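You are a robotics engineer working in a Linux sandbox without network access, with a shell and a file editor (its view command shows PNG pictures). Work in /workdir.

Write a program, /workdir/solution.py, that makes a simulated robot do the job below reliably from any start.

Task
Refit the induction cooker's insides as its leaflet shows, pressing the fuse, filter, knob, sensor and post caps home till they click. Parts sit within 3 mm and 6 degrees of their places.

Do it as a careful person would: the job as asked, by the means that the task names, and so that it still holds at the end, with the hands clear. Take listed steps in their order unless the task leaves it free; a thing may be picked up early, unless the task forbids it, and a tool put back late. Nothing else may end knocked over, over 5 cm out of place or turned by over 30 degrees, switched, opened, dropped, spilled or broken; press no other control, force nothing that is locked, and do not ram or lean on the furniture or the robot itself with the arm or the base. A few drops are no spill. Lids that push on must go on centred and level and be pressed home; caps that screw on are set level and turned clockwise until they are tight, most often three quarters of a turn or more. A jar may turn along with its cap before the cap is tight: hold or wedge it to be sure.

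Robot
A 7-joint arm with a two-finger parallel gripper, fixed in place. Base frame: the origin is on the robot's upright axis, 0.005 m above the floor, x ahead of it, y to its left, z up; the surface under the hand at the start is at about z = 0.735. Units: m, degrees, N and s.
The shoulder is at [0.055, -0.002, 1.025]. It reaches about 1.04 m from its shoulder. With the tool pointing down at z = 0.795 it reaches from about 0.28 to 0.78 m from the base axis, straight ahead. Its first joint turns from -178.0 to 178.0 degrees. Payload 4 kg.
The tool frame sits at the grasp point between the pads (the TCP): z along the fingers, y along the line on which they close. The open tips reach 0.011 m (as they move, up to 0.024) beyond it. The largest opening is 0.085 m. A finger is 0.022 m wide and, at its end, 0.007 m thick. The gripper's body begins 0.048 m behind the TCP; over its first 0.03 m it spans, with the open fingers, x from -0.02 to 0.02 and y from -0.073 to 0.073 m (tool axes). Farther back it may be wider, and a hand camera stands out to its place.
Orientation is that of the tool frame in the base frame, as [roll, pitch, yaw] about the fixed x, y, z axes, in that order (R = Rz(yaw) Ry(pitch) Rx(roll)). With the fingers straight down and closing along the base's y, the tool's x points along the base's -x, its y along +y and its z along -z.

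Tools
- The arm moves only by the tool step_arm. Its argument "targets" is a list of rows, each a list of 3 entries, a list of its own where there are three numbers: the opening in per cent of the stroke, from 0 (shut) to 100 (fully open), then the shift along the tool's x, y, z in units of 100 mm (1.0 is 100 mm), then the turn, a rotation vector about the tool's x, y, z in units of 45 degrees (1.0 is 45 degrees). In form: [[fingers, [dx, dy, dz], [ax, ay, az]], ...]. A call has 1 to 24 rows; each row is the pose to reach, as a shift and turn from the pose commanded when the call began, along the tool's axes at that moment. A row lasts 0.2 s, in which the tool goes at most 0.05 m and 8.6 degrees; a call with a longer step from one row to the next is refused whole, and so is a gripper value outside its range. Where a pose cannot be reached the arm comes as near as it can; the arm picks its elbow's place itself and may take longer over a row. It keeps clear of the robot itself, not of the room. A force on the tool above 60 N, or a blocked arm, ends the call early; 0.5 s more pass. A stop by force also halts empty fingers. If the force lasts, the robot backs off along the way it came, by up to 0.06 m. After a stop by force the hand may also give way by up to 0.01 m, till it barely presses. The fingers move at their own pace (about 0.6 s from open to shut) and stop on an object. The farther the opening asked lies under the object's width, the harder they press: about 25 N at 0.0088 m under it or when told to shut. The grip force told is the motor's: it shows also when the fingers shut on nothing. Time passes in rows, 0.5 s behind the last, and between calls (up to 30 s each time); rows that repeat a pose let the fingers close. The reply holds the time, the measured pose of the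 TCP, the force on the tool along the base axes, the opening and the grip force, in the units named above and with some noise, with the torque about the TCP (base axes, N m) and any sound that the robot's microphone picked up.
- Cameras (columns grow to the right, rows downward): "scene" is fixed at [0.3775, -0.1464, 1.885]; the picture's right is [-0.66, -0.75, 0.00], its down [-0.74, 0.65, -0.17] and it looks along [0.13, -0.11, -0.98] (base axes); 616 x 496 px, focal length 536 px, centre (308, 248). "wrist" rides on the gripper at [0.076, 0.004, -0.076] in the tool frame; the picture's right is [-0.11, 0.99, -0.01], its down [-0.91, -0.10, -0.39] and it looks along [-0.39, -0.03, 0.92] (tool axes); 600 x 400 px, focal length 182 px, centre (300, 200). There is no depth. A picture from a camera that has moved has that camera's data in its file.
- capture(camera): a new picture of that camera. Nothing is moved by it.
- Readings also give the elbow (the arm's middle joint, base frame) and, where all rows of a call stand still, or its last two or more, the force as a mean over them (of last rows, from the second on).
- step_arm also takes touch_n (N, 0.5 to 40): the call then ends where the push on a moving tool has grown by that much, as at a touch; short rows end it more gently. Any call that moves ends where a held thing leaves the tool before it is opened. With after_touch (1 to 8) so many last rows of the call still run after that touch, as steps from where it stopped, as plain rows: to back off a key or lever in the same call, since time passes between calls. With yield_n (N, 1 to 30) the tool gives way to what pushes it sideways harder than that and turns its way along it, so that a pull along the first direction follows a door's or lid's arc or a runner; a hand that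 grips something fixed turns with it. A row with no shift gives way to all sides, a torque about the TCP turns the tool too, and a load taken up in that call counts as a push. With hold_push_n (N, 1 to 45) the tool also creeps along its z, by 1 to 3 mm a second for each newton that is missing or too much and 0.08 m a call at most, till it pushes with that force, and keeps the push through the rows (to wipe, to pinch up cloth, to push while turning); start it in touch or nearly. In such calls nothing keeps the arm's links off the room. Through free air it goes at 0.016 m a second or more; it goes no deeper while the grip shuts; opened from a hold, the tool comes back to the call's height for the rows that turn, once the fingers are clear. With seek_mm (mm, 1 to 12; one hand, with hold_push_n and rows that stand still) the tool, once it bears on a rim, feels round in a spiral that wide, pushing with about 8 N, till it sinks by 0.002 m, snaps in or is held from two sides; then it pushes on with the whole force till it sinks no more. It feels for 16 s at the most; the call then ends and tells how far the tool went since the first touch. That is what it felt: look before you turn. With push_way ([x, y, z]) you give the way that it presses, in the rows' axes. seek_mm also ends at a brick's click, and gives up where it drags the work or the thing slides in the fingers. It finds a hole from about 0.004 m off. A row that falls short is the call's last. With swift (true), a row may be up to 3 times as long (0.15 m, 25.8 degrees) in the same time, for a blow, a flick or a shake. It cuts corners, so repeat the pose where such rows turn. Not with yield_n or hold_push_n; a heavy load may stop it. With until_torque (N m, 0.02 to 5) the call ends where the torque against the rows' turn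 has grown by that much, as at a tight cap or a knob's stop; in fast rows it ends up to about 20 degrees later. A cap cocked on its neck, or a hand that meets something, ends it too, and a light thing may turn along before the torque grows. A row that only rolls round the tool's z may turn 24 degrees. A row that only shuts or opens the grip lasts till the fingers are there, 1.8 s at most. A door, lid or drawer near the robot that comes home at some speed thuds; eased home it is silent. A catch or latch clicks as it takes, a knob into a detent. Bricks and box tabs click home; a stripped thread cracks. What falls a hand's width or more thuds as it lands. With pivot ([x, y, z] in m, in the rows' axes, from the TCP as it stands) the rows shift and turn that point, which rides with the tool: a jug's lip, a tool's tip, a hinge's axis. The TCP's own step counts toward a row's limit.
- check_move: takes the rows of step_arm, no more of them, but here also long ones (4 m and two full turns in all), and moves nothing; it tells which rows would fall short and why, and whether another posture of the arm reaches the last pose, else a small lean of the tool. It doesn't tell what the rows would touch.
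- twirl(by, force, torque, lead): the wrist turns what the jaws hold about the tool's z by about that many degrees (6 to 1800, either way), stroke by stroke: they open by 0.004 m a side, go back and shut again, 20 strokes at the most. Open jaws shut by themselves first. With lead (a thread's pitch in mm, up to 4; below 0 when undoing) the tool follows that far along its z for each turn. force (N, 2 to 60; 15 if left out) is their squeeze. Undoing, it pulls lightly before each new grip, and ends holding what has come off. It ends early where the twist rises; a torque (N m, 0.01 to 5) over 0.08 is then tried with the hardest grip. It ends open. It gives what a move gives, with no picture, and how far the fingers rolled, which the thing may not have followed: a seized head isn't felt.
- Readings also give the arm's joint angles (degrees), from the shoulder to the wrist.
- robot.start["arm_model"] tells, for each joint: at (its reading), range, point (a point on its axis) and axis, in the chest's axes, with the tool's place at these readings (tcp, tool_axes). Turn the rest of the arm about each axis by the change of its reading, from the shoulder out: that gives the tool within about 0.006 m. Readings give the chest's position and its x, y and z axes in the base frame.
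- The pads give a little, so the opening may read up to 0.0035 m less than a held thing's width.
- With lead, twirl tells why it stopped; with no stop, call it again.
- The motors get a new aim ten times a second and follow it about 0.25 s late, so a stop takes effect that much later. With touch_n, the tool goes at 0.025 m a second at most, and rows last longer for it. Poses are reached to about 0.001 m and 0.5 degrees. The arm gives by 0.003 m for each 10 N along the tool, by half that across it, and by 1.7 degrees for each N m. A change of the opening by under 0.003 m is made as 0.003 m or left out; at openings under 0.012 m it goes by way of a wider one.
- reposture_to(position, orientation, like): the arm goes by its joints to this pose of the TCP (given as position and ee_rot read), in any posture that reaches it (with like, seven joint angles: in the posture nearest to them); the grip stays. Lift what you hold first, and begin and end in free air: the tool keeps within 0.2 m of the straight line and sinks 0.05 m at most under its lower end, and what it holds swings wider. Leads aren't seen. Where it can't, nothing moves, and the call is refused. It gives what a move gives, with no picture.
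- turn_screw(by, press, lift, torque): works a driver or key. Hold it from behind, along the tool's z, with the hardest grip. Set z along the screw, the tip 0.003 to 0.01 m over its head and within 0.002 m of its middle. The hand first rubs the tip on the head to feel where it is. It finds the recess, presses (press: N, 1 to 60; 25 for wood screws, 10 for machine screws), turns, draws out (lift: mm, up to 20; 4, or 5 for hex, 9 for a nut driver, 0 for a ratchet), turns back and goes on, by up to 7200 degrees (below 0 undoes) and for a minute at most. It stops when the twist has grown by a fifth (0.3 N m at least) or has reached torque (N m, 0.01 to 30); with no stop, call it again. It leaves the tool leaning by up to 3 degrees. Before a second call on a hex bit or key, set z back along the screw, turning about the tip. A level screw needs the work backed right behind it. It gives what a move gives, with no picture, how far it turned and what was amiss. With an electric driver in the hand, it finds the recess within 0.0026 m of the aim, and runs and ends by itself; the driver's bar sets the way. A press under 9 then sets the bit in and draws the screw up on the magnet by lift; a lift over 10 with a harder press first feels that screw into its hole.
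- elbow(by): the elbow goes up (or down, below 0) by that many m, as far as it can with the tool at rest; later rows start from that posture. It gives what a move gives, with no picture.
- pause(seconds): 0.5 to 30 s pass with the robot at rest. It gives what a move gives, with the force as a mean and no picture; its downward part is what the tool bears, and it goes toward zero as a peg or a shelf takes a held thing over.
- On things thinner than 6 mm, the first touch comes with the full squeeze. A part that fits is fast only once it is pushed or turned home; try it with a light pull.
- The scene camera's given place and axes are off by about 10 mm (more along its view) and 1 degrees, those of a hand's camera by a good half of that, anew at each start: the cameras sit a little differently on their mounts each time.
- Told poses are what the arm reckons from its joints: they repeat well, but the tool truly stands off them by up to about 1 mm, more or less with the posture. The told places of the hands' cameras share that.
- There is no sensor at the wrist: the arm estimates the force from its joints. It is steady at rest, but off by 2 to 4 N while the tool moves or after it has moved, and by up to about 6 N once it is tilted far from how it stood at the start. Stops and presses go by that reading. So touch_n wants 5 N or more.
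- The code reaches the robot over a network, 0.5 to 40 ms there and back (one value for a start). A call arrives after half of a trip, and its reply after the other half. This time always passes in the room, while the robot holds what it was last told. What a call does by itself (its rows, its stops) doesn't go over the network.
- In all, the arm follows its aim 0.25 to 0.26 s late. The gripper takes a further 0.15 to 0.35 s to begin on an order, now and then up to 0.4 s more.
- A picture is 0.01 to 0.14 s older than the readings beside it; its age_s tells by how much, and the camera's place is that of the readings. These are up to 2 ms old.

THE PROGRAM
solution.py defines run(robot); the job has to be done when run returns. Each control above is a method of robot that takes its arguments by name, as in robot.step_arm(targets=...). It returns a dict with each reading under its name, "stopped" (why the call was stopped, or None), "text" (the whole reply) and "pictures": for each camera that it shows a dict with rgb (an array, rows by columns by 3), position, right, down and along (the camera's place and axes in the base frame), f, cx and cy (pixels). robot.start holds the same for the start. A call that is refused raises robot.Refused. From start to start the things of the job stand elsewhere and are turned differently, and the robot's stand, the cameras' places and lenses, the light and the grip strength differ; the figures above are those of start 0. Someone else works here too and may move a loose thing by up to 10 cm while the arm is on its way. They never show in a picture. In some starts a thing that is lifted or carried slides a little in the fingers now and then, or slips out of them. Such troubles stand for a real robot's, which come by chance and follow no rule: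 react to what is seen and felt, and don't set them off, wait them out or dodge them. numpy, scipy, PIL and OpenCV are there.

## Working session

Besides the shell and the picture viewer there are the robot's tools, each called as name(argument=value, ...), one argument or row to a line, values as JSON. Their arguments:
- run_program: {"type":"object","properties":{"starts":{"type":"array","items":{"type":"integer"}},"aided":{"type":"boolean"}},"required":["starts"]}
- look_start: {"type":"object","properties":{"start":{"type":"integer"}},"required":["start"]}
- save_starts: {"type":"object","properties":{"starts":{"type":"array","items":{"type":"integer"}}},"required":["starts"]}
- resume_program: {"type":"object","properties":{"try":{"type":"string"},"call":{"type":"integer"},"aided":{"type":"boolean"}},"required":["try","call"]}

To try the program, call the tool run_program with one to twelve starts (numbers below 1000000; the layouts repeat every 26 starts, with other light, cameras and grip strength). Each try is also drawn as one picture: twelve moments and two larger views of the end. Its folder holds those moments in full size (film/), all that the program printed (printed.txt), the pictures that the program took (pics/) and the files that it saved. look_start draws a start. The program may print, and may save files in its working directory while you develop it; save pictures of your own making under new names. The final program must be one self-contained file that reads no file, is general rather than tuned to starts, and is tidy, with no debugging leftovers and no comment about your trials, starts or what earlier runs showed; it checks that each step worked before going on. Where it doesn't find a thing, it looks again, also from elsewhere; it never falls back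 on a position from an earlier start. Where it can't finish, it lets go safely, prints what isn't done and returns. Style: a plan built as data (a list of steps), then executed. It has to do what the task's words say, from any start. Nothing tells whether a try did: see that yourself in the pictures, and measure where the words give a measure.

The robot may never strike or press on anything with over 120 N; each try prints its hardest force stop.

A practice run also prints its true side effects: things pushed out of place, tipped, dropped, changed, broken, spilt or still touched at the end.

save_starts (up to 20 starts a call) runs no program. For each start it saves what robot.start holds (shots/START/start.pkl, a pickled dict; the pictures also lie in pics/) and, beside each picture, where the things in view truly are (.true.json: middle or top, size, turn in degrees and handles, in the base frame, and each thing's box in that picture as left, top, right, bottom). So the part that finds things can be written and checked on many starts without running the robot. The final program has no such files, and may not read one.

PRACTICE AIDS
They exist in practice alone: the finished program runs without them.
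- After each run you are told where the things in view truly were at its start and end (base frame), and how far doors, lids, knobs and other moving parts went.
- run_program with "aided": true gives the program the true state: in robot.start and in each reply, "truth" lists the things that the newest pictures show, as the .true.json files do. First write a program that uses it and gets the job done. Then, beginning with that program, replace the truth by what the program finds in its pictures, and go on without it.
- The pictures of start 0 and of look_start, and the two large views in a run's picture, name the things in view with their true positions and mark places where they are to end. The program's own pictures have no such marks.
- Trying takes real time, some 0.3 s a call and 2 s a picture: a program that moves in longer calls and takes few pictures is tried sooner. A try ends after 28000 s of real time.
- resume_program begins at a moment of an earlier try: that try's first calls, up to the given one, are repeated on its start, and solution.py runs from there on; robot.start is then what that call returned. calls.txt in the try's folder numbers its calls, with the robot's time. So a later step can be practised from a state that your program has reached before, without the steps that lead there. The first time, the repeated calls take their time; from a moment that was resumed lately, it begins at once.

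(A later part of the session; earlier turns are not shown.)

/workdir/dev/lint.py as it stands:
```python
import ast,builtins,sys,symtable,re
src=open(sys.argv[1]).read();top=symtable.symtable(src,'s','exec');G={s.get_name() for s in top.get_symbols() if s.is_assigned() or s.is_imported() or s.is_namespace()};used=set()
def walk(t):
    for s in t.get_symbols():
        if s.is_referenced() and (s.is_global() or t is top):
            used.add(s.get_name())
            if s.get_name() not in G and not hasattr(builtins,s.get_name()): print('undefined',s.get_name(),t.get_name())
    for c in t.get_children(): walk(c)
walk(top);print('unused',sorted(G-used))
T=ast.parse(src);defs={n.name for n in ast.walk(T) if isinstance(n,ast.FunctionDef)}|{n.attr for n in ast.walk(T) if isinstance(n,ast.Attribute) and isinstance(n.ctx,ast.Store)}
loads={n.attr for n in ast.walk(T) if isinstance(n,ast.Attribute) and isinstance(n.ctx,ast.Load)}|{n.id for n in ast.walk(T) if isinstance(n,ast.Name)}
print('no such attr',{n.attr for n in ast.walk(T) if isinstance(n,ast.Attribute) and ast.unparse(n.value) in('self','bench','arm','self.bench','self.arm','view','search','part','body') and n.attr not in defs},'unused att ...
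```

run_program(
  starts=[156007,156035,156062,156089,156116,156143,156170,156198,156226,156254,156283,156311],
  aided=false,
)

```text
start 156007: the program ran to its end; ended at 871 s after 604 calls; force stops 0; side effects: none; picture: runs/080_start156007/film.png
truly, at the start (base frame, m): cooker chassis middle [0.351, -0.427, 0.774], turned -144.0 degrees; power board middle [0.672, -0.292, 0.758], turned -128.0 degrees; heat sink middle [0.54, -0.159, 0.757], turned -118.0 degrees; cooling fan middle [0.564, -0.011, 0.753], turned 172.0 degrees; display board middle [0.424, -0.142, 0.754], turned -121.0 degrees; induction coil middle [0.281, -0.807, 0.753], turned -131.0 degrees; blue sleeve middle [0.194, -0.549, 0.758], turned -45.0 degrees; blue sleeve middle [0.541, -0.559, 0.758], turned 13.0 degrees; blue sleeve middle [0.147, -0.51, 0.758], turned -124.0 degrees; ceramic fuse middle [0.457, -0.251, 0.757], turned 66.0 degrees; mains filter middle [0.643, -0.15, 0.756], turned 9.0 degrees; red dial knob middle [0.341, -0.2, 0.752], turned -154.0 degrees; heat sensor middle [0.396, -0.649, 0.753], turned -103.0 degrees; green post cap middle [0.147, -0.587, 0.752], turned -135.0 degrees; green post cap middle [0.093, -0.645, 0.752], turned -75.0 degrees; green post cap middle [0.243, -0.556, 0.752], turned 134.0 degrees
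truly, at the end (base frame, m): cooker chassis middle [0.351, -0.427, 0.774], turned -144.0 degrees; power board middle [0.402, -0.498, 0.772], turned -144.0 degrees; heat sink middle [0.451, -0.482, 0.773], turned -144.0 degrees; cooling fan middle [0.374, -0.367, 0.761], turned 126.0 degrees; display board middle [0.282, -0.333, 0.768], turned -144.0 degrees; induction coil middle [0.348, -0.425, 0.799], turned -144.0 degrees; blue sleeve middle [0.302, -0.363, 0.776], turned -17.0 degrees; blue sleeve middle [0.299, -0.505, 0.776], turned -106.0 degrees; ceramic fuse middle [0.346, -0.519, 0.77], turned 36.0 degrees; mains filter middle [0.286, -0.432, 0.764], turned -144.0 degrees; red dial knob middle [0.246, -0.36, 0.775], turned -106.0 degrees; heat sensor middle [0.356, -0.435, 0.809], turned -59.0 degrees; green post cap middle [0.3, -0.506, 0.803], turned 178.0 degrees; green post cap middle [0.303, -0.363, 0.803], turned -35.0 degrees; green post cap middle [0.44, -0.402, 0.803], turned -145.0 degrees
All parts are fitted.

start 156035: the program ran to its end; ended at 845 s after 576 calls; force stops 0; side effects: none; picture: runs/080_start156035/film.png
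truly, at the start (base frame, m): cooker chassis middle [0.409, -0.356, 0.765], turned 36.0 degrees; power board middle [0.666, -0.252, 0.748], turned -126.0 degrees; heat sink middle [0.723, -0.057, 0.746], turned -53.0 degrees; cooling fan middle [0.627, 0.009, 0.743], turned -23.0 degrees; display board middle [0.459, -0.08, 0.743], turned -138.0 degrees; induction coil middle [0.244, -0.689, 0.743], turned 109.0 degrees; blue sleeve middle [0.029, -0.678, 0.748], turned 0.0 degrees; blue sleeve middle [0.541, -0.14, 0.748], turned -49.0 degrees; blue sleeve middle [0.131, -0.521, 0.748], turned 155.0 degrees; ceramic fuse middle [0.658, -0.079, 0.747], turned 49.0 degrees; mains filter middle [-0.035, -0.594, 0.746], turned -58.0 degrees; red dial knob middle [0.06, -0.527, 0.741], turned -163.0 degrees; heat sensor middle [0.112, -0.607, 0.743], turned 100.0 degrees; green post cap middle [0.562, -0.249, 0.741], turned 103.0 degrees; green post cap middle [0.062, -0.489, 0.741], turned -10.0 degrees; green post cap middle [0.104, -0.442, 0.741], turned 177.0 degrees
truly, at the end (base frame, m): cooker chassis middle [0.409, -0.356, 0.765], turned 36.0 degrees; power board middle [0.355, -0.281, 0.762], turned 36.0 degrees; heat sink middle [0.302, -0.298, 0.764], turned 36.0 degrees; cooling fan middle [0.383, -0.42, 0.751], turned -54.0 degrees; display board middle [0.481, -0.455, 0.758], turned 36.0 degrees; induction coil middle [0.411, -0.359, 0.791], turned 36.0 degrees; blue sleeve middle [0.313, -0.382, 0.767], turned 39.0 degrees; blue sleeve middle [0.459, -0.425, 0.767], turned -169.0 degrees; ceramic fuse middle [0.414, -0.258, 0.76], turned 36.0 degrees; mains filter middle [0.478, -0.351, 0.754], turned 36.0 degrees; red dial knob middle [0.52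, -0.427, 0.766], turned -38.0 degrees; heat sensor middle [0.403, -0.348, 0.802], turned 139.0 degrees; green post cap middle [0.459, -0.425, 0.795], turned 88.0 degrees; green post cap middle [0.463, -0.273, 0.795], turned 114.0 degrees; green post cap middle [0.313, -0.382, 0.795], turned -93.0 degrees
All parts are fitted.

start 156062: the program ran to its end; ended at 886 s after 610 calls; force stops 0; side effects: none; picture: runs/080_start156062/film.png
truly, at the start (base frame, m): cooker chassis middle [0.552, -0.47, 0.764], turned -157.0 degrees; power board middle [0.884, -0.257, 0.748], turned 140.0 degrees; heat sink middle [0.762, -0.077, 0.747], turned 161.0 degrees; cooling fan middle [0.664, -0.294, 0.743], turned -92.0 degrees; display board middle [0.6, -0.123, 0.744], turned -128.0 degrees; induction coil middle [0.369, -0.725, 0.743], turned 36.0 degrees; blue sleeve middle [0.344, -0.531, 0.748], turned -83.0 degrees; blue sleeve middle [0.23, -0.577, 0.748], turned 25.0 degrees; blue sleeve middle [0.247, -0.526, 0.748], turned -39.0 degrees; ceramic fuse middle [0.656, -0.171, 0.747], turned 7.0 degrees; mains filter middle [0.385, -0.319, 0.746], turned -140.0 degrees; red dial knob middle [0.612, -0.247, 0.742], turned 128.0 degrees; heat sensor middle [0.167, -0.702, 0.743], turned -146.0 degrees; green post cap middle [0.73, -0.168, 0.742], turned -69.0 degrees; green post cap middle [0.222, -0.506, 0.742], turned -115.0 degrees; green post cap middle [0.2, -0.72, 0.742], turned -105.0 degrees
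truly, at the end (base frame, m): cooker chassis middle [0.552, -0.47, 0.764], turned -157.0 degrees; power board middle [0.587, -0.551, 0.762], turned -157.0 degrees; heat sink middle [0.64, -0.546, 0.763], turned 23.0 degrees; cooling fan middle [0.588, -0.416, 0.751], turned -157.0 degrees; display board middle [0.506, -0.362, 0.758], turned -157.0 degrees; induction coil middle [0.551, -0.467, 0.789], turned -157.0 degrees; blue sleeve middle [0.52, -0.395, 0.766], turned 61.0 degrees; blue sleeve middle [0.484, -0.535, 0.766], turned -23.0 degrees; ceramic fuse middle [0.528, -0.559, 0.76], turned -157.0 degrees; mains filter middle [0.488, -0.459, 0.754], turned -157.0 degrees; red dial knob middle [0.465, -0.38, 0.765], turned -178.0 degrees; heat sensor middle [0.556, -0.479, 0.799], turned -112.0 degrees; green post cap middle [0.646, -0.465, 0.793], turned -76.0 degrees; green post cap middle [0.484, -0.535, 0.793], turned -20.0 degrees; green post cap middle [0.52, -0.395, 0.793], turned -64.0 degrees
All parts are fitted.

start 156089: the program ran to its end; ended at 912 s after 611 calls; force stops 0; side effects: none; picture: runs/080_start156089/film.png
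truly, at the start (base frame, m): cooker chassis middle [0.404, -0.424, 0.759], turned -128.0 degrees; power board middle [0.84, -0.427, 0.744], turned 116.0 degrees; heat sink middle [0.602, -0.212, 0.743], turned -119.0 degrees; cooling fan middle [0.656, -0.075, 0.74], turned 5.0 degrees; display board middle [0.449, -0.16, 0.74], turned -141.0 degrees; induction coil middle [0.291, -0.643, 0.74], turned -145.0 degrees; blue sleeve middle [0.237, -0.344, 0.744], turned -100.0 degrees; blue sleeve middle [0.362, -0.219, 0.744], turned 146.0 degrees; blue sleeve middle [0.021, -0.722, 0.744], turned 44.0 degrees; ceramic fuse middle [0.665, -0.294, 0.743], turned 106.0 degrees; mains filter middle [0.591, -0.346, 0.742], turned -140.0 degrees; red dial knob middle [0.667, -0.411, 0.738], turned 0.0 degrees; heat sensor middle [0.088, -0.625, 0.74], turned 2.0 degrees; green post cap middle [0.029, -0.559, 0.738], turned 33.0 degrees; green post cap middle [0.152, -0.407, 0.738], turned -169.0 degrees; green post cap middle [0.11, -0.518, 0.738], turned 45.0 degrees
truly, at the end (base frame, m): cooker chassis middle [0.404, -0.424, 0.759], turned -128.0 degrees; power board middle [0.469, -0.475, 0.757], turned -128.0 degrees; heat sink middle [0.51, -0.446, 0.759], turned 52.0 degrees; cooling fan middle [0.41, -0.362, 0.747], turned -38.0 degrees; display board middle [0.317, -0.356, 0.753], turned -128.0 degrees; induction coil middle [0.402, -0.423, 0.783], turned -128.0 degrees; blue sleeve middle [0.378, -0.508, 0.761], turned -95.0 degrees; blue sleeve middle [0.343, -0.377, 0.761], turned 82.0 degrees; ceramic fuse middle [0.424, -0.509, 0.755], turned 52.0 degrees; mains filter middle [0.346, -0.445, 0.75], turned 52.0 degrees; red dial knob middle [0.29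, -0.39, 0.76], turned -97.0 degrees; heat sensor middle [0.412, -0.43, 0.793], turned 44.0 degrees; green post cap middle [0.344, -0.377, 0.787], turned 73.0 degrees; green post cap middle [0.48, -0.377, 0.787], turned -54.0 degrees; green post cap middle [0.378, -0.509, 0.787], turned 17.0 degrees
All parts are fitted.

start 156116: the program ran to its end; ended at 2215 s after 984 calls; force stops 0; side effects: none; picture: runs/080_start156116/film.png
truly, at the start (base frame, m): cooker chassis middle [0.441, -0.421, 0.763], turned -124.0 degrees; power board middle [0.762, -0.303, 0.746], turned -146.0 degrees; heat sink middle [0.659, -0.25, 0.744], turned 46.0 degrees; cooling fan middle [0.711, -0.098, 0.741], turned 127.0 degrees; display board middle [0.453, -0.128, 0.741], turned -141.0 degrees; induction coil middle [0.26, -0.778, 0.741], turned -166.0 degrees; blue sleeve middle [0.514, -0.626, 0.746], turned -26.0 degrees; blue sleeve middle [0.228, -0.542, 0.746], turned -71.0 degrees; blue sleeve middle [0.209, -0.574, 0.746], turned -106.0 degrees; ceramic fuse middle [0.562, -0.227, 0.745], turned -143.0 degrees; mains filter middle [0.126, -0.685, 0.744], turned 138.0 degrees; red dial knob middle [0.491, -0.259, 0.739], turned 31.0 degrees; heat sensor middle [0.067, -0.651, 0.741], turned -99.0 degrees; green post cap middle [0.128, -0.606, 0.739], turned -130.0 degrees; green post cap middle [0.245, -0.36, 0.739], turned -127.0 degrees; green post cap middle [0.549, -0.126, 0.739], turned 47.0 degrees
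truly, at the end (base frame, m): cooker chassis middle [0.441, -0.421, 0.763], turned -124.0 degrees; power board middle [0.52, -0.475, 0.761], turned -124.0 degrees; heat sink middle [0.563, -0.441, 0.762], turned -124.0 degrees; cooling fan middle [0.444, -0.352, 0.749], turned 55.0 degrees; display board middle [0.338, -0.35, 0.756], turned -124.0 degrees; induction coil middle [0.438, -0.419, 0.79], turned -124.0 degrees; blue sleeve middle [0.417, -0.518, 0.765], turned -36.0 degrees; blue sleeve middle [0.37, -0.371, 0.765], turned -45.0 degrees; ceramic fuse middle [0.47, -0.517, 0.758], turned 56.0 degrees; mains filter middle [0.377, -0.448, 0.753], turned 56.0 degrees; red dial knob middle [0.31, -0.39, 0.764], turned 3.0 degrees; heat sensor middle [0.067, -0.651, 0.741], turned -99.0 degrees; green post cap middle [0.128, -0.606, 0.739], turned -130.0 degrees; green post cap middle [0.245, -0.36, 0.739], turned -127.0 degrees; green post cap middle [0.549, -0.126, 0.739], turned 47.0 degrees
Mishap: the heat sensor is not where it was seen.
Mishap: the heat sensor is not where it was seen.
Mishap: the heat sensor is not where it was seen.
Mishap: the heat sensor is not where it was seen.
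Mishap: the heat sensor is not where it was seen.
Mishap: the heat sensor is not where it was seen.
Mishap: the heat sensor is not where it was seen.
Mishap: the heat sensor is not where it was seen.
Mishap: the heat sensor is not where it was seen.
Mishap: the heat sensor is not where it was seen.
Mishap: the heat sensor is not where it was seen.
Mishap: the heat sensor is not where it was seen.
Stopped: the heat sensor could not be fitted. Not done: heat sensor, post cap, post cap, post cap.

start 156143: the program ran to its end; ended at 924 s after 615 calls; force stops 0; side effects: none; picture: runs/080_start156143/film.png
truly, at the start (base frame, m): cooker chassis middle [0.475, -0.442, 0.775], turned -133.0 degrees; power board middle [0.657, -0.297, 0.76], turned -121.0 degrees; heat sink middle [0.562, -0.239, 0.758], turned -126.0 degrees; cooling fan middle [0.512, -0.146, 0.755], turned -101.0 degrees; display board middle [0.401, -0.174, 0.756], turned -122.0 degrees; induction coil middle [0.235, -0.797, 0.755], turned -52.0 degrees; blue sleeve middle [0.359, -0.292, 0.76], turned -163.0 degrees; blue sleeve middle [0.18, -0.547, 0.76], turned -18.0 degrees; blue sleeve middle [0.334, -0.588, 0.76], turned -169.0 degrees; ceramic fuse middle [0.121, -0.547, 0.759], turned 148.0 degrees; mains filter middle [0.26, -0.364, 0.758], turned -180.0 degrees; red dial knob middle [0.546, 0.009, 0.754], turned -163.0 degrees; heat sensor middle [0.18, -0.447, 0.755], turned 17.0 degrees; green post cap middle [0.093, -0.62, 0.754], turned 3.0 degrees; green post cap middle [0.628, -0.175, 0.754], turned -32.0 degrees; green post cap middle [0.215, -0.619, 0.754], turned 109.0 degrees
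truly, at the end (base frame, m): cooker chassis middle [0.475, -0.441, 0.775], turned -133.0 degrees; power board middle [0.536, -0.499, 0.773], turned -133.0 degrees; heat sink middle [0.579, -0.475, 0.774], turned -133.0 degrees; cooling fan middle [0.486, -0.38, 0.763], turned -133.0 degrees; display board middle [0.395, -0.365, 0.769], turned -133.0 degrees; induction coil middle [0.473, -0.439, 0.799], turned -133.0 degrees; blue sleeve middle [0.44, -0.524, 0.777], turned -169.0 degrees; blue sleeve middle [0.419, -0.388, 0.777], turned 22.0 degrees; ceramic fuse middle [0.486, -0.529, 0.771], turned 47.0 degrees; mains filter middle [0.415, -0.457, 0.766], turned 46.0 degrees; red dial knob middle [0.365, -0.396, 0.776], turned 71.0 degrees; heat sensor middle [0.482, -0.448, 0.808], turned 43.0 degrees; green post cap middle [0.555, -0.402, 0.803], turned 128.0 degrees; green post cap middle [0.419, -0.389, 0.803], turned -78.0 degrees; green post cap middle [0.44, -0.524, 0.803], turned 67.0 degrees; fuse rest middle [0.121, -0.547, 0.753], turned -31.0 degrees
Mishap: the heat sink does not lie as it was seen.
All parts are fitted.

start 156170: the program ran to its end; ended at 839 s after 588 calls; force stops 0; side effects: none; picture: runs/080_start156170/film.png
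truly, at the start (base frame, m): cooker chassis middle [0.474, -0.413, 0.766], turned -137.0 degrees; power board middle [0.788, -0.347, 0.751], turned 113.0 degrees; heat sink middle [0.606, -0.287, 0.749], turned 27.0 degrees; cooling fan middle [0.672, -0.178, 0.746], turned -108.0 degrees; display board middle [0.505, -0.135, 0.746], turned -109.0 degrees; induction coil middle [0.259, -0.671, 0.746], turned -122.0 degrees; blue sleeve middle [0.124, -0.546, 0.751], turned 154.0 degrees; blue sleeve middle [0.395, -0.716, 0.751], turned -51.0 degrees; blue sleeve middle [0.545, -0.228, 0.751], turned 67.0 degrees; ceramic fuse middle [0.371, -0.229, 0.75], turned -23.0 degrees; mains filter middle [0.293, -0.311, 0.749], turned 30.0 degrees; red dial knob middle [0.62, -0.086, 0.744], turned -26.0 degrees; heat sensor middle [0.278, -0.495, 0.746], turned -7.0 degrees; green post cap middle [0.133, -0.481, 0.744], turned -173.0 degrees; green post cap middle [0.076, -0.597, 0.744], turned -36.0 degrees; green post cap middle [0.199, -0.556, 0.744], turned -161.0 degrees
truly, at the end (base frame, m): cooker chassis middle [0.474, -0.413, 0.766], turned -137.0 degrees; power board middle [0.532, -0.475, 0.764], turned -138.0 degrees; heat sink middle [0.578, -0.454, 0.765], turned 42.0 degrees; cooling fan middle [0.491, -0.352, 0.754], turned -138.0 degrees; display board middle [0.397, -0.329, 0.76], turned -137.0 degrees; induction coil middle [0.472, -0.411, 0.79], turned -137.0 degrees; blue sleeve middle [0.433, -0.495, 0.768], turned -166.0 degrees; blue sleeve middle [0.421, -0.355, 0.768], turned -45.0 degrees; ceramic fuse middle [0.48, -0.502, 0.762], turned 42.0 degrees; mains filter middle [0.412, -0.424, 0.757], turned -137.0 degrees; red dial knob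 middle [0.365, -0.359, 0.767], turned -149.0 degrees; heat sensor middle [0.48, -0.42, 0.8], turned 4.0 degrees; green post cap middle [0.559, -0.379, 0.794], turned -73.0 degrees; green post cap middle [0.421, -0.355, 0.794], turned -3.0 degrees; green post cap middle [0.433, -0.494, 0.794], turned 146.0 degrees
All parts are fitted.

start 156198: the program ran to its end; ended at 852 s after 607 calls; force stops 0; side effects: none; picture: runs/080_start156198/film.png
truly, at the start (base frame, m): cooker chassis middle [0.376, -0.448, 0.774], turned -127.0 degrees; power board middle [0.588, -0.299, 0.758], turned -28.0 degrees; heat sink middle [0.617, -0.204, 0.757], turned -176.0 degrees; cooling fan middle [0.578, -0.04, 0.753], turned -34.0 degrees; display board middle [0.436, -0.219, 0.754], turned -143.0 degrees; induction coil middle [0.262, -0.664, 0.753], turned -142.0 degrees; blue sleeve middle [0.127, -0.489, 0.758], turned 41.0 degrees; blue sleeve middle [0.174, -0.584, 0.758], turned 92.0 degrees; blue sleeve middle [0.248, -0.314, 0.758], turned -4.0 degrees; ceramic fuse middle [0.639, -0.129, 0.757], turned 162.0 degrees; mains filter middle [0.075, -0.575, 0.756], turned -173.0 degrees; red dial knob middle [0.15, -0.543, 0.752], turned -128.0 degrees; heat sensor middle [0.206, -0.535, 0.753], turned -115.0 degrees; green post cap middle [0.161, -0.751, 0.752], turned 42.0 degrees; green post cap middle [0.681, -0.194, 0.752], turned -46.0 degrees; green post cap middle [0.318, -0.235, 0.752], turned 112.0 degrees
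truly, at the end (base frame, m): cooker chassis middle [0.376, -0.448, 0.774], turned -127.0 degrees; power board middle [0.445, -0.499, 0.772], turned -127.0 degrees; heat sink middle [0.487, -0.469, 0.773], turned 53.0 degrees; cooling fan middle [0.38, -0.384, 0.761], turned -37.0 degrees; display board middle [0.284, -0.379, 0.768], turned -127.0 degrees; induction coil middle [0.374, -0.445, 0.799], turned -127.0 degrees; blue sleeve middle [0.35, -0.536, 0.776], turned 66.0 degrees; blue sleeve middle [0.312, -0.4, 0.776], turned 12.0 degrees; ceramic fuse middle [0.398, -0.535, 0.77], turned 53.0 degrees; mains filter middle [0.316, -0.47, 0.764], turned -127.0 degrees; red dial knob middle [0.257, -0.414, 0.775], turned -176.0 degrees; heat sensor middle [0.384, -0.453, 0.808], turned -85.0 degrees; green post cap middle [0.35, -0.536, 0.802], turned 19.0 degrees; green post cap middle [0.312, -0.4, 0.802], turned -83.0 degrees; green post cap middle [0.454, -0.398, 0.802], turned 177.0 degrees
All parts are fitted.

start 156226: the program ran to its end; ended at 1056 s after 671 calls; force stops 0; side effects: none; picture: runs/080_start156226/film.png
truly, at the start (base frame, m): cooker chassis middle [0.555, -0.166, 0.766], turned -103.0 degrees; power board middle [0.711, 0.164, 0.749], turned -82.0 degrees; heat sink middle [0.591, 0.036, 0.747], turned -94.0 degrees; cooling fan middle [0.582, 0.254, 0.744], turned 80.0 degrees; display board middle [0.406, 0.116, 0.744], turned -96.0 degrees; induction coil middle [0.57, -0.43, 0.744], turned -95.0 degrees; blue sleeve middle [0.382, -0.441, 0.749], turned 170.0 degrees; blue sleeve middle [0.437, -0.398, 0.749], turned 1.0 degrees; blue sleeve middle [0.383, -0.072, 0.749], turned 56.0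 degrees; ceramic fuse middle [0.492, 0.036, 0.748], turned 71.0 degrees; mains filter middle [0.496, 0.174, 0.747], turned -38.0 degrees; red dial knob middle [0.58, 0.18, 0.742], turned -34.0 degrees; heat sensor middle [0.364, -0.216, 0.744], turned -55.0 degrees; green post cap middle [0.405, -0.598, 0.742], turned -155.0 degrees; green post cap middle [0.394, -0.376, 0.742], turned -37.0 degrees; green post cap middle [0.355, -0.483, 0.742], turned -72.0 degrees
truly, at the end (base frame, m): cooker chassis middle [0.555, -0.166, 0.766], turned -103.0 degrees; power board middle [0.646, -0.187, 0.764], turned -103.0 degrees; heat sink middle [0.674, -0.139, 0.765], turned -103.0 degrees; cooling fan middle [0.533, -0.102, 0.752], turned 77.0 degrees; display board middle [0.436, -0.139, 0.759], turned -103.0 degrees; induction coil middle [0.552, -0.165, 0.792], turned -103.0 degrees; blue sleeve middle [0.472, -0.147, 0.768], turned -162.0 degrees; blue sleeve middle [0.568, -0.264, 0.768], turned -94.0 degrees; ceramic fuse middle [0.615, -0.242, 0.761], turned -103.0 degrees; mains filter middle [0.507, -0.214, 0.755], turned -103.0 degrees; red dial knob middle [0.425, -0.185, 0.767], turned -146.0 degrees; heat sensor middle [0.565, -0.168, 0.803], turned -37.0 degrees; green post cap middle [0.569, -0.264, 0.796], turned -174.0 degrees; green post cap middle [0.61, -0.084, 0.796], turned 54.0 degrees; green post cap middle [0.472, -0.147, 0.796], turned -20.0 degrees
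Mishap: the display board does not lie as it was seen.
Mishap: the arm fell short (stopped in row 5: the held thing left the tool; the commanded pose is now the measured one).
All parts are fitted.

start 156254: the program ran to its end; ended at 1084 s after 684 calls; force stops 0; side effects: none; picture: runs/080_start156254/film.png
truly, at the start (base frame, m): cooker chassis middle [0.369, -0.482, 0.777], turned -123.0 degrees; power board middle [0.6, -0.332, 0.76], turned -129.0 degrees; heat sink middle [0.467, -0.226, 0.759], turned -154.0 degrees; cooling fan middle [0.581, -0.128, 0.755], turned 174.0 degrees; display board middle [0.375, -0.22, 0.756], turned -134.0 degrees; induction coil middle [0.181, -0.751, 0.755], turned -37.0 degrees; blue sleeve middle [0.187, -0.571, 0.761], turned 163.0 degrees; blue sleeve middle [0.25, -0.656, 0.761], turned 158.0 degrees; blue sleeve middle [0.28, -0.285, 0.761], turned -162.0 degrees; ceramic fuse middle [0.059, -0.608, 0.759], turned -95.0 degrees; mains filter middle [0.131, -0.432, 0.759], turned 170.0 degrees; red dial knob middle [0.616, -0.487, 0.754], turned 64.0 degrees; heat sensor middle [0.566, -0.246, 0.755], turned 68.0 degrees; green post cap middle [0.014, -0.655, 0.754], turned -79.0 degrees; green post cap middle [0.081, -0.474, 0.754], turned 54.0 degrees; green post cap middle [-0.011, -0.582, 0.754], turned 86.0 degrees
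truly, at the end (base frame, m): cooker chassis middle [0.401, -0.499, 0.777], turned -124.0 degrees; power board middle [0.476, -0.549, 0.775], turned -123.0 degrees; heat sink middle [0.519, -0.515, 0.776], turned 57.0 degrees; cooling fan middle [0.402, -0.431, 0.764], turned 146.0 degrees; display board middle [0.3, -0.432, 0.77], turned -124.0 degrees; induction coil middle [0.398, -0.497, 0.803], turned -124.0 degrees; blue sleeve middle [0.33, -0.453, 0.779], turned 172.0 degrees; blue sleeve middle [0.379, -0.594, 0.779], turned 163.0 degrees; blue sleeve middle [0.479, -0.442, 0.779], turned 94.0 degrees; mains filter middle [0.339, -0.527, 0.767], turned 56.0 degrees; red dial knob middle [0.274, -0.471, 0.778], turned -9.0 degrees; heat sensor middle [0.409, -0.505, 0.813], turned 50.0 degrees; green post cap middle [0.379, -0.594, 0.807], turned -92.0 degrees; green post cap middle [0.479, -0.442, 0.807], turned 172.0 degrees; green post cap middle [0.331, -0.453, 0.807], turned 134.0 degrees
Mishap: the coil has slid in the fingers.
All parts are fitted.

start 156283: the program ran to its end; ended at 969 s after 658 calls; force stops 0; side effects: none; picture: runs/080_start156283/film.png
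truly, at the start (base frame, m): cooker chassis middle [0.525, -0.475, 0.78], turned -139.0 degrees; power board middle [0.81, -0.369, 0.763], turned -138.0 degrees; heat sink middle [0.657, -0.316, 0.762], turned -124.0 degrees; cooling fan middle [0.714, -0.081, 0.758], turned 136.0 degrees; display board middle [0.62, -0.167, 0.758], turned -133.0 degrees; induction coil middle [0.362, -0.697, 0.758], turned 24.0 degrees; blue sleeve middle [0.167, -0.66, 0.763], turned 122.0 degrees; blue sleeve middle [0.333, -0.41, 0.763], turned 124.0 degrees; blue sleeve middle [0.256, -0.631, 0.763], turned -156.0 degrees; ceramic fuse middle [0.692, -0.199, 0.762], turned 128.0 degrees; mains filter middle [0.767, -0.193, 0.761], turned -95.0 degrees; red dial knob middle [0.502, -0.197, 0.756], turned -13.0 degrees; heat sensor middle [0.242, -0.492, 0.758], turned 131.0 degrees; green post cap middle [0.298, -0.457, 0.756], turned 142.0 degrees; green post cap middle [0.174, -0.611, 0.756], turned -36.0 degrees; green post cap middle [0.261, -0.547, 0.756], turned -113.0 degrees
truly, at the end (base frame, m): cooker chassis middle [0.525, -0.475, 0.78], turned -139.0 degrees; power board middle [0.587, -0.548, 0.778], turned -139.0 degrees; heat sink middle [0.64, -0.525, 0.779], turned -139.0 degrees; cooling fan middle [0.545, -0.408, 0.766], turned 41.0 degrees; display board middle [0.442, -0.38, 0.773], turned -139.0 degrees; induction coil middle [0.523, -0.472, 0.807], turned -139.0 degrees; blue sleeve middle [0.467, -0.409, 0.783], turned 148.0 degrees; ceramic fuse middle [0.529, -0.576, 0.776], turned 41.0 degrees; mains filter middle [0.455, -0.486, 0.77], turned -139.0 degrees; red dial knob middle [0.405, -0.412, 0.781], turned -123.0 degrees; heat sensor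 middle [0.532, -0.483, 0.818], turned 146.0 degrees; green post cap middle [0.62, -0.44, 0.812], turned 162.0 degrees; green post cap middle [0.467, -0.409, 0.812], turned 2.0 degrees; green post cap middle [0.476, -0.565, 0.812], turned -143.0 degrees
All parts are fitted.

start 156311: the program ran to its end; ended at 892 s after 599 calls; force stops 0; side effects: none; picture: runs/080_start156311/film.png
truly, at the start (base frame, m): cooker chassis middle [0.501, -0.116, 0.77], turned 94.0 degrees; power board middle [0.715, 0.233, 0.755], turned 69.0 degrees; heat sink middle [0.673, 0.077, 0.753], turned -145.0 degrees; cooling fan middle [0.471, 0.057, 0.75], turned -109.0 degrees; display board middle [0.389, 0.137, 0.751], turned -94.0 degrees; induction coil middle [0.601, -0.448, 0.75], turned 75.0 degrees; blue sleeve middle [0.403, -0.619, 0.755], turned -113.0 degrees; blue sleeve middle [0.712, -0.017, 0.755], turned 31.0 degrees; blue sleeve middle [0.489, -0.336, 0.755], turned -30.0 degrees; ceramic fuse middle [0.392, -0.506, 0.754], turned 99.0 degrees; mains filter middle [0.457, 0.237, 0.753], turned -103.0 degrees; red dial knob middle [0.482, -0.492, 0.749], turned -36.0 degrees; heat sensor middle [0.529, -0.62, 0.75], turned 132.0 degrees; green post cap middle [0.609, 0.18, 0.749], turned -56.0 degrees; green post cap middle [0.4, -0.393, 0.749], turned -14.0 degrees; green post cap middle [0.443, -0.342, 0.749], turned 27.0 degrees
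truly, at the end (base frame, m): cooker chassis middle [0.501, -0.116, 0.77], turned 94.0 degrees; power board middle [0.419, -0.122, 0.768], turned 94.0 degrees; heat sink middle [0.408, -0.17, 0.769], turned 94.0 degrees; cooling fan middle [0.538, -0.165, 0.758], turned -86.0 degrees; display board middle [0.61, -0.109, 0.764], turned 94.0 degrees; induction coil middle [0.503, -0.116, 0.793], turned 94.0 degrees; blue sleeve middle [0.476, -0.201, 0.772], turned -24.0 degrees; ceramic fuse middle [0.43, -0.068, 0.766], turned -86.0 degrees; mains filter middle [0.53, -0.063, 0.761], turned 94.0 degrees; red dial knob middle [0.608, -0.067, 0.77], turned -68.0 degrees; heat sensor middle [0.491, -0.117, 0.802], turned -148.0 degrees; green post cap middle [0.465, -0.037, 0.797], turned -140.0 degrees; green post cap middle [0.476, -0.2, 0.797], turned -55.0 degrees; green post cap middle [0.577, -0.111, 0.797], turned 55.0 degrees
All parts are fitted.
```

```bash
cd /workdir && cat dev/endcheck.py && ls runs/080_start156116 && ls runs/080_start156116/pics | wc -l && cat dev/common.py | head -80 && cat dev/build.sh && cat dev/rs.py | head -60
```

```text
exec(open('/workdir/dev/common.py').read())
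K=dict(P=POWER_BOARD,H=HEAT_SINK,F=FAN,D=DISPLAY,I=COIL,S=SLEEVE,U=FUSE,M=FILTER,K=KNOB,N=SENSOR,G=CAP)
def seat(s): return s.seat if s.host is CHASSIS else seat(next(t for t in PLAN if t.kind is s.host))@s.seat
for l in open('/tmp/end.txt'):
    n,r=l.split(':');R=[x.split() for x in r.split(';')];C=at(*map(float,R[0][1:]));out=[]
    for sc in np.arange(.9,1.1,.002):
        e=[min(norm(apply(inv(C),[*map(float,x[1:4])])-sc*(apply(seat(s),s.kind.shape.middle)-CHASSIS.shape.middle)) for s in PLAN if s.kind is K[x[0]]) for x in R[1:]]
        out.append((np.sum(np.square(e)),sc,max(e),K[R[1+np.argmax(e)][0]].name))
    a=max(abs(wrap(float(x[4])-float(R[0][4]),K[x[0]].period)) for x in R[1:] if len(x)>4)
    print(n,'scale %.3f  worst %.1f mm (%s)'%min(out)[1:],' worst turn',a,' parts listed',len(R)-1)
calls.txt
film
film.png
pics
printed.txt
solution.py
504
import pickle,sys,os,glob,json,time
for f in sorted(glob.glob('/workdir/src/*.py')): exec(compile(open(f).read(),f,'exec'))
np.set_printoptions(precision=2,suppress=True,linewidth=200)
def draw(view,body,outl,N=450,half=None,c=None,sup=None,gamma=.7):
    P=view.camera();c=body.middle if c is None else c;half=half or norm(body.shape.high-body.shape.low)*.56+6
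    z=c-view.eye;D=norm(z);z/=D;x=unit(np.cross(z,view.told[:3,1]));y=np.cross(z,x);f=N/2*D/half
    H=P[:,:3]@np.array([x,y,z]).T@inv(np.array([[f,0,N/2],[0,f,N/2],[0,0,1]]))
    im=cv2.warpPerspective((255*(view.rgb[:,:,::-1]/255)**gamma).astype(np.uint8),H,(N,N),flags=cv2.INTER_CUBIC|cv2.WARP_INVERSE_MAP)
    for k,u in enumerate(project(inv(H)@P@body.frame,outl.points)):
        if 0<=u.min() and u.max()<N-1: im[int(u[1]+.5),int(u[0]+.5)]=(0,255,255) if sup is None or sup[k]>.4 else (255,0,255)
    return im
def sheet(ims,c,out='/workdir/v/a.png'):
    ims=list(ims)
    while len(ims)%c: ims.append(ims[0]*0)
    cv2.imwrite(out,np.vstack([np.hstack(ims[i:i+c]) for i in range(0,len(ims),c)]))
def tool_of(r):
    T=pose(np.array(r['position'])*1000);T[:3,:3]=Rotation.from_euler('xyz',r['ee_rot'],degrees=True).as_matrix();return T
KINDS={k.name:k for k in list(globals().values()) if isinstance(k,Kind)}
def load_shots(d):
    S=pickle.load(open(d+'/shots.pkl','rb'));F=sorted(glob.glob(d+'/pics/*.png'),key=lambda f:int(os.path.basename(f).split('_')[0]))[2:]
    for s,f in zip(S,F): s['file']=f
    return S
def shot_view(s):
    p=dict(s['picture'],rgb=cv2.imread(s['file'])[:,:,::-1]);v=View(p,cam(s['lens'],s.get('tones')))
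    if s['camera']=='wrist': v.hand=hand(s['tool'],s['opening'])
    return v
def shot_bodies(s,*keys): return [Body(KINDS[n],(s['tool'] if k=='held' else np.eye(4))@T,sc) for k in keys for n,T,sc in s[k]]
TRUE = {'cooker chassis': CHASSIS, 'power board': POWER_BOARD, 'heat sink': HEAT_SINK, 'cooling fan': FAN, 'display board': DISPLAY, 'induction coil': COIL, 'blue sleeve': SLEEVE, 'ceramic fuse': FUSE, 'mains filter': FILTER, 'red dial knob': KNOB, 'heat sensor': SENSOR, 'green post cap': CAP}
NAMES={id(k.shape):k.name for k in KINDS.values()}
def true_bodies(T):
    c=[o for o in T if 'chassis' in o['name']][0];S=(c['size'][0]+c['size'][1])/.52;Z=c['foot_top_z'][0]*1000
    B=[Body(TRUE[o['name']],at(o['centre'][0]*1000,o['centre'][1]*1000,Z+13.2*S*('fuse' in o['name']),o['yaw'])@at(y=12*S*('coil' in o['name'])),S) for o in T if o['name'] in TRUE]
    return B+[Body(CRADLE,x.pose@at(z=-13.2*S),S) for x in B if x.shape is FUSE.shape],S,Z
def start_shot(k):
    from scipy.optimize import least_squares
    st=pickle.load(open(f'/workdir/shots/{k}/start.pkl','rb'));T=json.load(open(f'/workdir/shots/{k}/pics/000_scene.true.json'))['things']
    v=View(st['pictures']['scene'],Camera());t=[o for o in T if max(o['size'])<.1 and 'box' in o]
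    lens=least_squares(lambda x:np.r_[(project(v.camera(x),np.array([o['centre'] for o in t])*1000)-[(np.add(o['box'][:2],o['box'][2:])-1)/2 for o in t]).ravel(),x/[10,10,15,1,1,1]*.5],np.zeros(6),loss='soft_l1').x
    return st,T,lens
def cam(lens,tones=None):
    c=Camera();c.lens[:]=lens
    if tones is not None: c.tones[:]=tones
    return c
def note(*a): pass
def parked(k):
    d=sorted(glob.glob(f'/workdir/runs/01[0-3]_start{k}'))[-1];S=load_shots(d);s=S[0]
    return dict(s['picture'],rgb=cv2.imread(s['file'])[:,:,::-1]),s['truth']
def bench_at(d,call):
    S=load_shots(d); s=[x for x in S if x['call']<=call][-1]; b=Bench(); first=next(x for x in S if x['loose'])
    b.cooker,b.loose,b.fixtures=(shot_bodies(s,k) for k in ('cooker','loose','fixtures')); b.table,b.scale=s['table'],b.cooker[0].scale
    b0=Bench(); b0.table=b.table; b0.loose=shot_bodies(first,'loose','cooker','fixtures'); b0.mark_ground(); b.ground=b0.ground
    return b,shot_view(s)
cd /workdir; cat src/*.py dev/hooks.py > solution.py; python3 dev/lint.py solution.py
exec(open('/workdir/dev/common.py').read())
d,call=sys.argv[1],int(sys.argv[2]);S=load_shots(d);s=next(x for x in S if x['call']>call);b,_=bench_at(d,s['call'])
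cams={c:next(x for x in S[::-1] if x['camera']==c) for c in ('scene','wrist')}
st=dict(table=float(b.table),ground=b.ground.tolist(),cams={c:(x['lens'].tolist(),x['tones'].tolist()) for c,x in cams.items()},**{k:[(n,T.tolist(),float(sc)) for n,T,sc in s[k]] for k in ('cooker','loose','fixtures')})
os.system('sh /workdir/dev/build.sh')
open('/workdir/solution.py','a').write(f'''
ST = {st!r}
def _ready(self):
    b = self.bench; b.table, b.ground = ST['table'], np.float32(ST['ground'])
    for k in ('cooker', 'loose', 'fixtures'): setattr(b, k, [Body(KINDS[n], np.array(T), sc) for n, T, sc in ST[k]])
    b.scale = b.cooker[0].scale
    for c, (lens, tones) in ST['cams'].items(): getattr(self, c).lens[:] = lens; getattr(self, c).tones[:] = tones
    self.hold = holds(PLAN[0].kind, b.scale, False)[0]
Fitter.get_ready = _ready
PLAN[:] = PLAN[len(ST['cooker']) - 1:]
_attempt = Fitter.attempt
def _a(self, step):
    self.upset |= step is PLAN[0]
    return _attempt(self, step)
Fitter.attempt = _a
''')
```

View /workdir/runs/080_start156116/film.png

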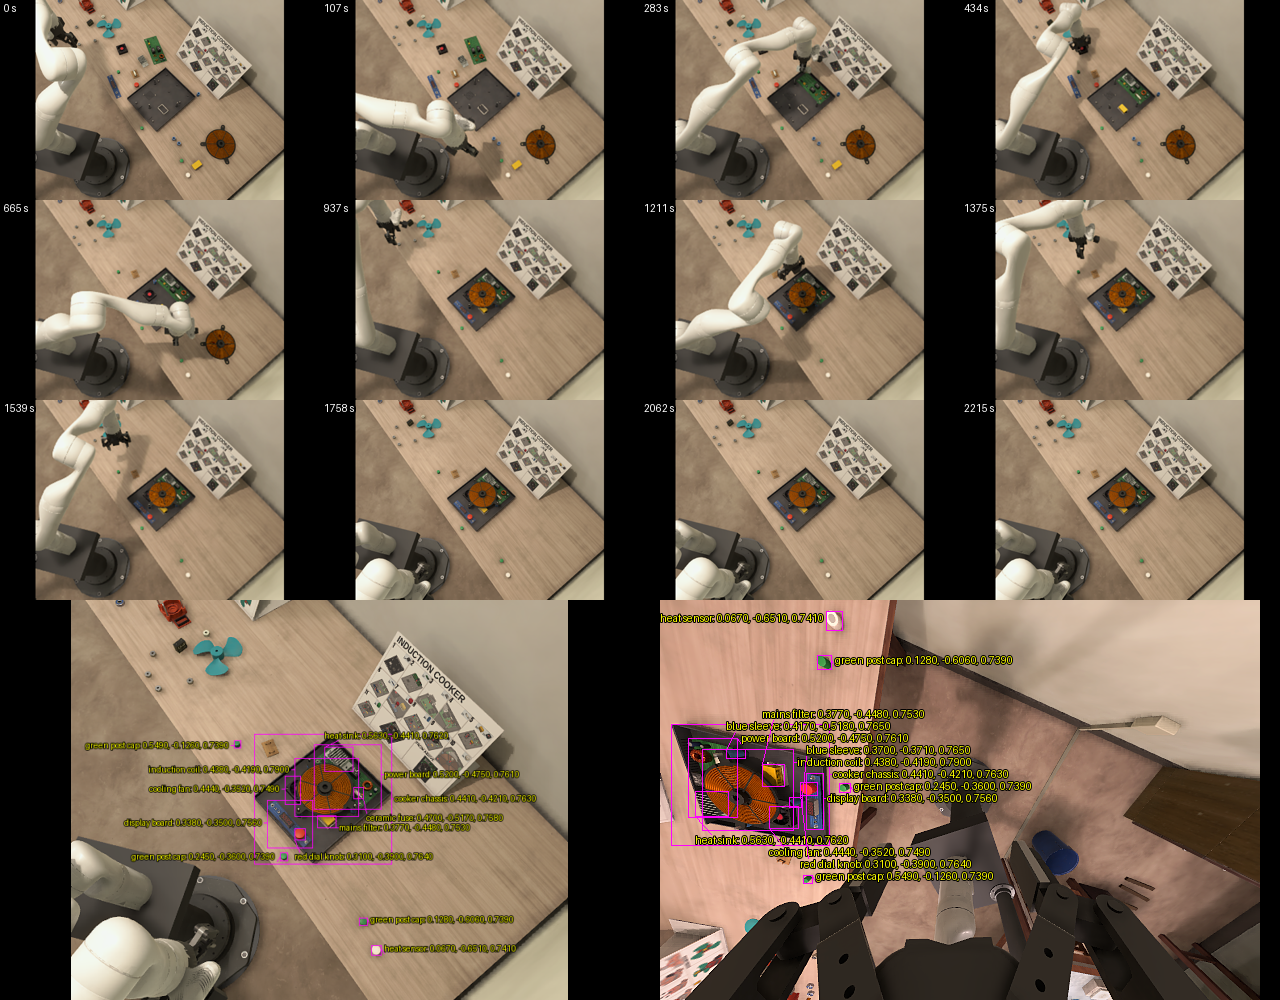

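```bash
cd /workdir && export OMP_NUM_THREADS=1 && cat > /tmp/end.txt <<'E'
156007: C 351 -427 774 -144; P 402 -498 772 -144; H 451 -482 773 -144; F 374 -367 761 126; D 282 -333 768 -144; I 348 -425 799 -144; S 302 -363 776; S 299 -505 776; U 346 -519 770 36; M 286 -432 764 -144; K 246 -360 775; N 356 -435 809; G 300 -506 803; G 303 -363 803; G 440 -402 803
156035: C 409 -356 765 36; P 355 -281 762 36; H 302 -298 764 36; F 383 -420 751 -54; D 481 -455 758 36; I 411 -359 791 36; S 313 -382 767; S 459 -425 767; U 414 -258 760 36; M 478 -351 754 36; K 520 -427 766; N 403 -348 802; G 459 -425 795; G 463 -273 795; G 313 -382 795
156062: C 552 -470 764 -157; P 587 -551 762 -157; H 640 -546 763 23; F 588 -416 751 -157; D 506 -362 758 -157; I 551 -467 789 -157; S 520 -395 766; S 484 -535 766; U 528 -559 760 -157; M 488 -459 754 -157; K 465 -380 765; N 556 -479 799; G 646 -465 793; G 484 -535 793; G 520 -395 793
156089: C 404 -424 759 -128; P 469 -475 757 -128; H 510 -446 759 52; F 410 -362 747 -38; D 317 -356 753 -128; I 402 -423 783 -128; S 378 -508 761; S 343 -377 761; U 424 -509 755 52; M 346 -445 750 52; K 290 -390 760; N 412 -430 793; G 344 -377 787; G 480 -377 787; G 378 -509 787
156143: C 475 -441 775 -133; P 536 -499 773 -133; H 579 -475 774 -133; F 486 -380 763 -133; D 395 -365 769 -133; I 473 -439 799 -133; S 440 -524 777; S 419 -388 777; U 486 -529 771 47; M 415 -457 766 46; K 365 -396 776; N 482 -448 808; G 555 -402 803; G 419 -389 803; G 440 -524 803
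156170: C 474 -413 766 -137; P 532 -475 764 -138; H 578 -454 765 42; F 491 -352 754 -138; D 397 -329 760 -137; I 472 -411 790 -137; S 433 -495 768; S 421 -355 768; U 480 -502 762 42; M 412 -424 757 -137; K 365 -359 767; N 480 -420 800; G 559 -379 794; G 421 -355 794; G 433 -494 794
156198: C 376 -448 774 -127; P 445 -499 772 -127; H 487 -469 773 53; F 380 -384 761 -37; D 284 -379 768 -127; I 374 -445 799 -127; S 350 -536 776; S 312 -400 776; U 398 -535 770 53; M 316 -470 764 -127; K 257 -414 775; N 384 -453 808; G 350 -536 802; G 312 -400 802; G 454 -398 802
156226: C 555 -166 766 -103; P 646 -187 764 -103; H 674 -139 765 -103; F 533 -102 752 77; D 436 -139 759 -103; I 552 -165 792 -103; S 472 -147 768; S 568 -264 768; U 615 -242 761 -103; M 507 -214 755 -103; K 425 -185 767; N 565 -168 803; G 569 -264 796; G 610 -84 796; G 472 -147 796
156254: C 401 -499 777 -124; P 476 -549 775 -123; H 519 -515 776 57; F 402 -431 764 146; D 300 -432 770 -124; I 398 -497 803 -124; S 330 -453 779; S 379 -594 779; S 479 -442 779; M 339 -527 767 56; K 274 -471 778; N 409 -505 813; G 379 -594 807; G 479 -442 807; G 331 -453 807
156283: C 525 -475 780 -139; P 587 -548 778 -139; H 640 -525 779 -139; F 545 -408 766 41; D 442 -380 773 -139; I 523 -472 807 -139; S 467 -409 783; U 529 -576 776 41; M 455 -486 770 -139; K 405 -412 781; N 532 -483 818; G 620 -440 812; G 467 -409 812; G 476 -565 812
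156311: C 501 -116 770 94; P 419 -122 768 94; H 408 -170 769 94; F 538 -165 758 -86; D 610 -109 764 94; I 503 -116 793 94; S 476 -201 772; U 430 -68 766 -86; M 530 -63 761 94; K 608 -67 770; N 491 -117 802; G 465 -37 797; G 476 -200 797; G 577 -111 797
E
python3 dev/endcheck.py; cp solution.py /tmp/solution_080.py; ls runs/080_start156116/pics | sed -n '230,330p' | grep png | tr '\n' ' '; echo; sed -n '455,500p' runs/080_start156116/calls.txt | cut -c1-110; cat runs/080_start156116/pics/$(ls runs/080_start156116/pics | grep json | sed -n 130p); cat dev/hooks.py
```

```text
156007 scale 0.994  worst 2.0 mm (sleeve)  worst turn 0.0  parts listed 14
156035 scale 1.054  worst 1.0 mm (knob)  worst turn 0.0  parts listed 14
156062 scale 1.002  worst 1.5 mm (fuse)  worst turn 0.0  parts listed 14
156089 scale 0.946  worst 2.1 mm (heat sink)  worst turn 0.0  parts listed 14
156143 scale 0.952  worst 1.8 mm (fuse)  worst turn 1.0  parts listed 14
156170 scale 0.970  worst 1.4 mm (fan)  worst turn 1.0  parts listed 14
156198 scale 0.982  worst 1.4 mm (heat sink)  worst turn 0.0  parts listed 14
156226 scale 1.050  worst 1.1 mm (power board)  worst turn 0.0  parts listed 14
156254 scale 1.036  worst 1.7 mm (sleeve)  worst turn 1.0  parts listed 14
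156283 scale 1.086  worst 1.5 mm (post cap)  worst turn 0.0  parts listed 13
156311 scale 0.934  worst 1.7 mm (heat sensor)  worst turn 0.0  parts listed 13
484_wrist.png 487_wrist.png 491_wrist.png 494_scene.png 497_wrist.png 500_wrist.png 504_wrist.png 507_scene.png 510_wrist.png 513_wrist.png 517_wrist.png 520_scene.png 522_scene.png 525_wrist.png 529_wrist.png 533_wrist.png 537_wrist.png 542_wrist.png 546_wrist.png 550_wrist.png 554_wrist.png 559_wrist.png 563_wrist.png 566_wrist.png 569_wrist.png 573_wrist.png 578_scene.png 580_scene.png 583_wrist.png 587_wrist.png 591_wrist.png 595_wrist.png 599_wrist.png 604_wrist.png 608_wrist.png 612_wrist.png 616_wrist.png 620_wrist.png 624_wrist.png 627_wrist.png 631_wrist.png 635_scene.png 637_scene.png 640_wrist.png 644_wrist.png 648_wrist.png 652_wrist.png 656_wrist.png 661_wrist.png 665_wrist.png 669_wrist.png 
455 758.1 s capture
456 768.2 s pause
457 772.8 s step_arm
458 772.8 s capture
459 778.7 s step_arm
460 779.7 s pause
461 779.7 s capture
462 783.5 s step_arm
463 784.5 s pause
464 784.6 s capture
465 789.9 s step_arm
466 791.9 s step_arm
467 792.9 s pause
468 792.9 s capture
469 803.2 s pause
470 807.7 s step_arm
471 807.8 s capture
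472 812.2 s step_arm
473 813.2 s pause
474 813.2 s capture
475 817.0 s step_arm
476 818.0 s pause
477 818.1 s capture
478 823.4 s step_arm
479 825.4 s step_arm
480 826.4 s pause
481 826.4 s capture
482 836.3 s pause
483 840.8 s step_arm
484 840.9 s capture
485 842.5 s step_arm
486 842.5 s capture
487 847.9 s step_arm
488 848.9 s pause
489 849.0 s capture
490 856.6 s step_arm
491 859.8 s step_arm
492 860.8 s pause
493 860.9 s capture
494 868.1 s step_arm
495 870.2 s step_arm
496 871.3 s pause
497 871.3 s capture
498 878.9 s step_arm
499 882.0 s step_arm
500 883.0 s pause
{"position": [0.2261, -0.5399, 1.0052], "right": [-0.4198, 0.9074, 0.0159], "down": [0.8457, 0.3848, 0.3698], "along": [0.3294, 0.1687, -0.929], "f": 164.3, "cx": 300.0, "cy": 200.0, "age_s": 0.05}

# ---- development hooks
import pickle, time, traceback
np.set_printoptions(precision=2, suppress=True, linewidth=200)
LOG = open('log.txt', 'w'); JOINTS = open('joints.txt', 'w'); SHOTS = []; CALLS = [0]
KINDS = {k.name: k for k in list(globals().values()) if isinstance(k, Kind)}
NAMES = {id(k.shape): k.name for k in KINDS.values()}
def note(*a):
    print('[%d %.0f]' % (CALLS[0], time.process_time()), *[('%.3f' % x if isinstance(x, float) else x) for x in a], file=LOG, flush=True)
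class Spy:
    def __init__(s, r): s.r = r; s.start = r.start; s.Refused = r.Refused; s.bench = None
    def __getattr__(s, n):
        f = getattr(s.r, n)
        def g(**k):
            CALLS[0] += 1
            r = f(**k)
            if n == 'capture':
                F = FIT[0]; b = F.bench; cam = getattr(F, k['camera']); dump = lambda l: [(x.kind.name, x.pose.copy(), x.scale) for x in l]
                p = dict(r['pictures'][k['camera']]); del p['rgb']
                SHOTS.append(dict(call=CALLS[0], camera=k['camera'], picture=p, truth=r.get('truth'), lens=cam.lens.copy(), tones=cam.tones.copy(), tool=F.arm.pose.copy(), opening=F.arm.opening,
                                  cooker=dump(b.cooker), loose=dump(b.loose), fixtures=dump(b.fixtures), held=dump([F.held] if F.held else []), table=b.table))
            else:
                extra = {x: r[x] for x in r if x not in s.start and x not in ('text', 'stopped', 'pictures', 'truth', 'mean force', 'stops so far') and 'stopped in' not in x and 'joints allow' not in x}
                print(CALLS[0], n, r['joint angles'], r['position'], file=JOINTS, flush=True)
                if extra or r.get('stopped'): note('   >>', n, {x: k[x] for x in k if x not in ('targets', 'push_way')}, str(r.get('stopped')).split('the force on the tool changed')[0][:200], extra)
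            return r
        return g

TRUE = {'cooker chassis': CHASSIS, 'power board': POWER_BOARD, 'heat sink': HEAT_SINK, 'cooling fan': FAN, 'display board': DISPLAY, 'induction coil': COIL, 'blue sleeve': SLEEVE, 'ceramic fuse': FUSE, 'mains filter': FILTER, 'red dial knob': KNOB, 'heat sensor': SENSOR, 'green post cap': CAP}
def true_offset(part, R):
    c = [o for o in SHOTS[-1]['truth'] or [] if TRUE.get(o['name']) is part.kind]
    o = min(c, key=lambda o: norm(np.array(o['centre']) * 1000 - part.middle), default=None)
    return o and ((np.array(o['centre']) * 1000 - part.middle) @ R, o.get('tilt')) or ''
FIT = []
_init, _run = Fitter.__init__, run
def _new(self, robot): FIT.append(self); _init(self, robot)
Fitter.__init__ = _new
def run(robot):
    try: _run(Spy(robot))
    except Exception:
        note(traceback.format_exc()); print(traceback.format_exc()[-300:])
    pickle.dump(SHOTS, open('shots.pkl', 'wb'))
```

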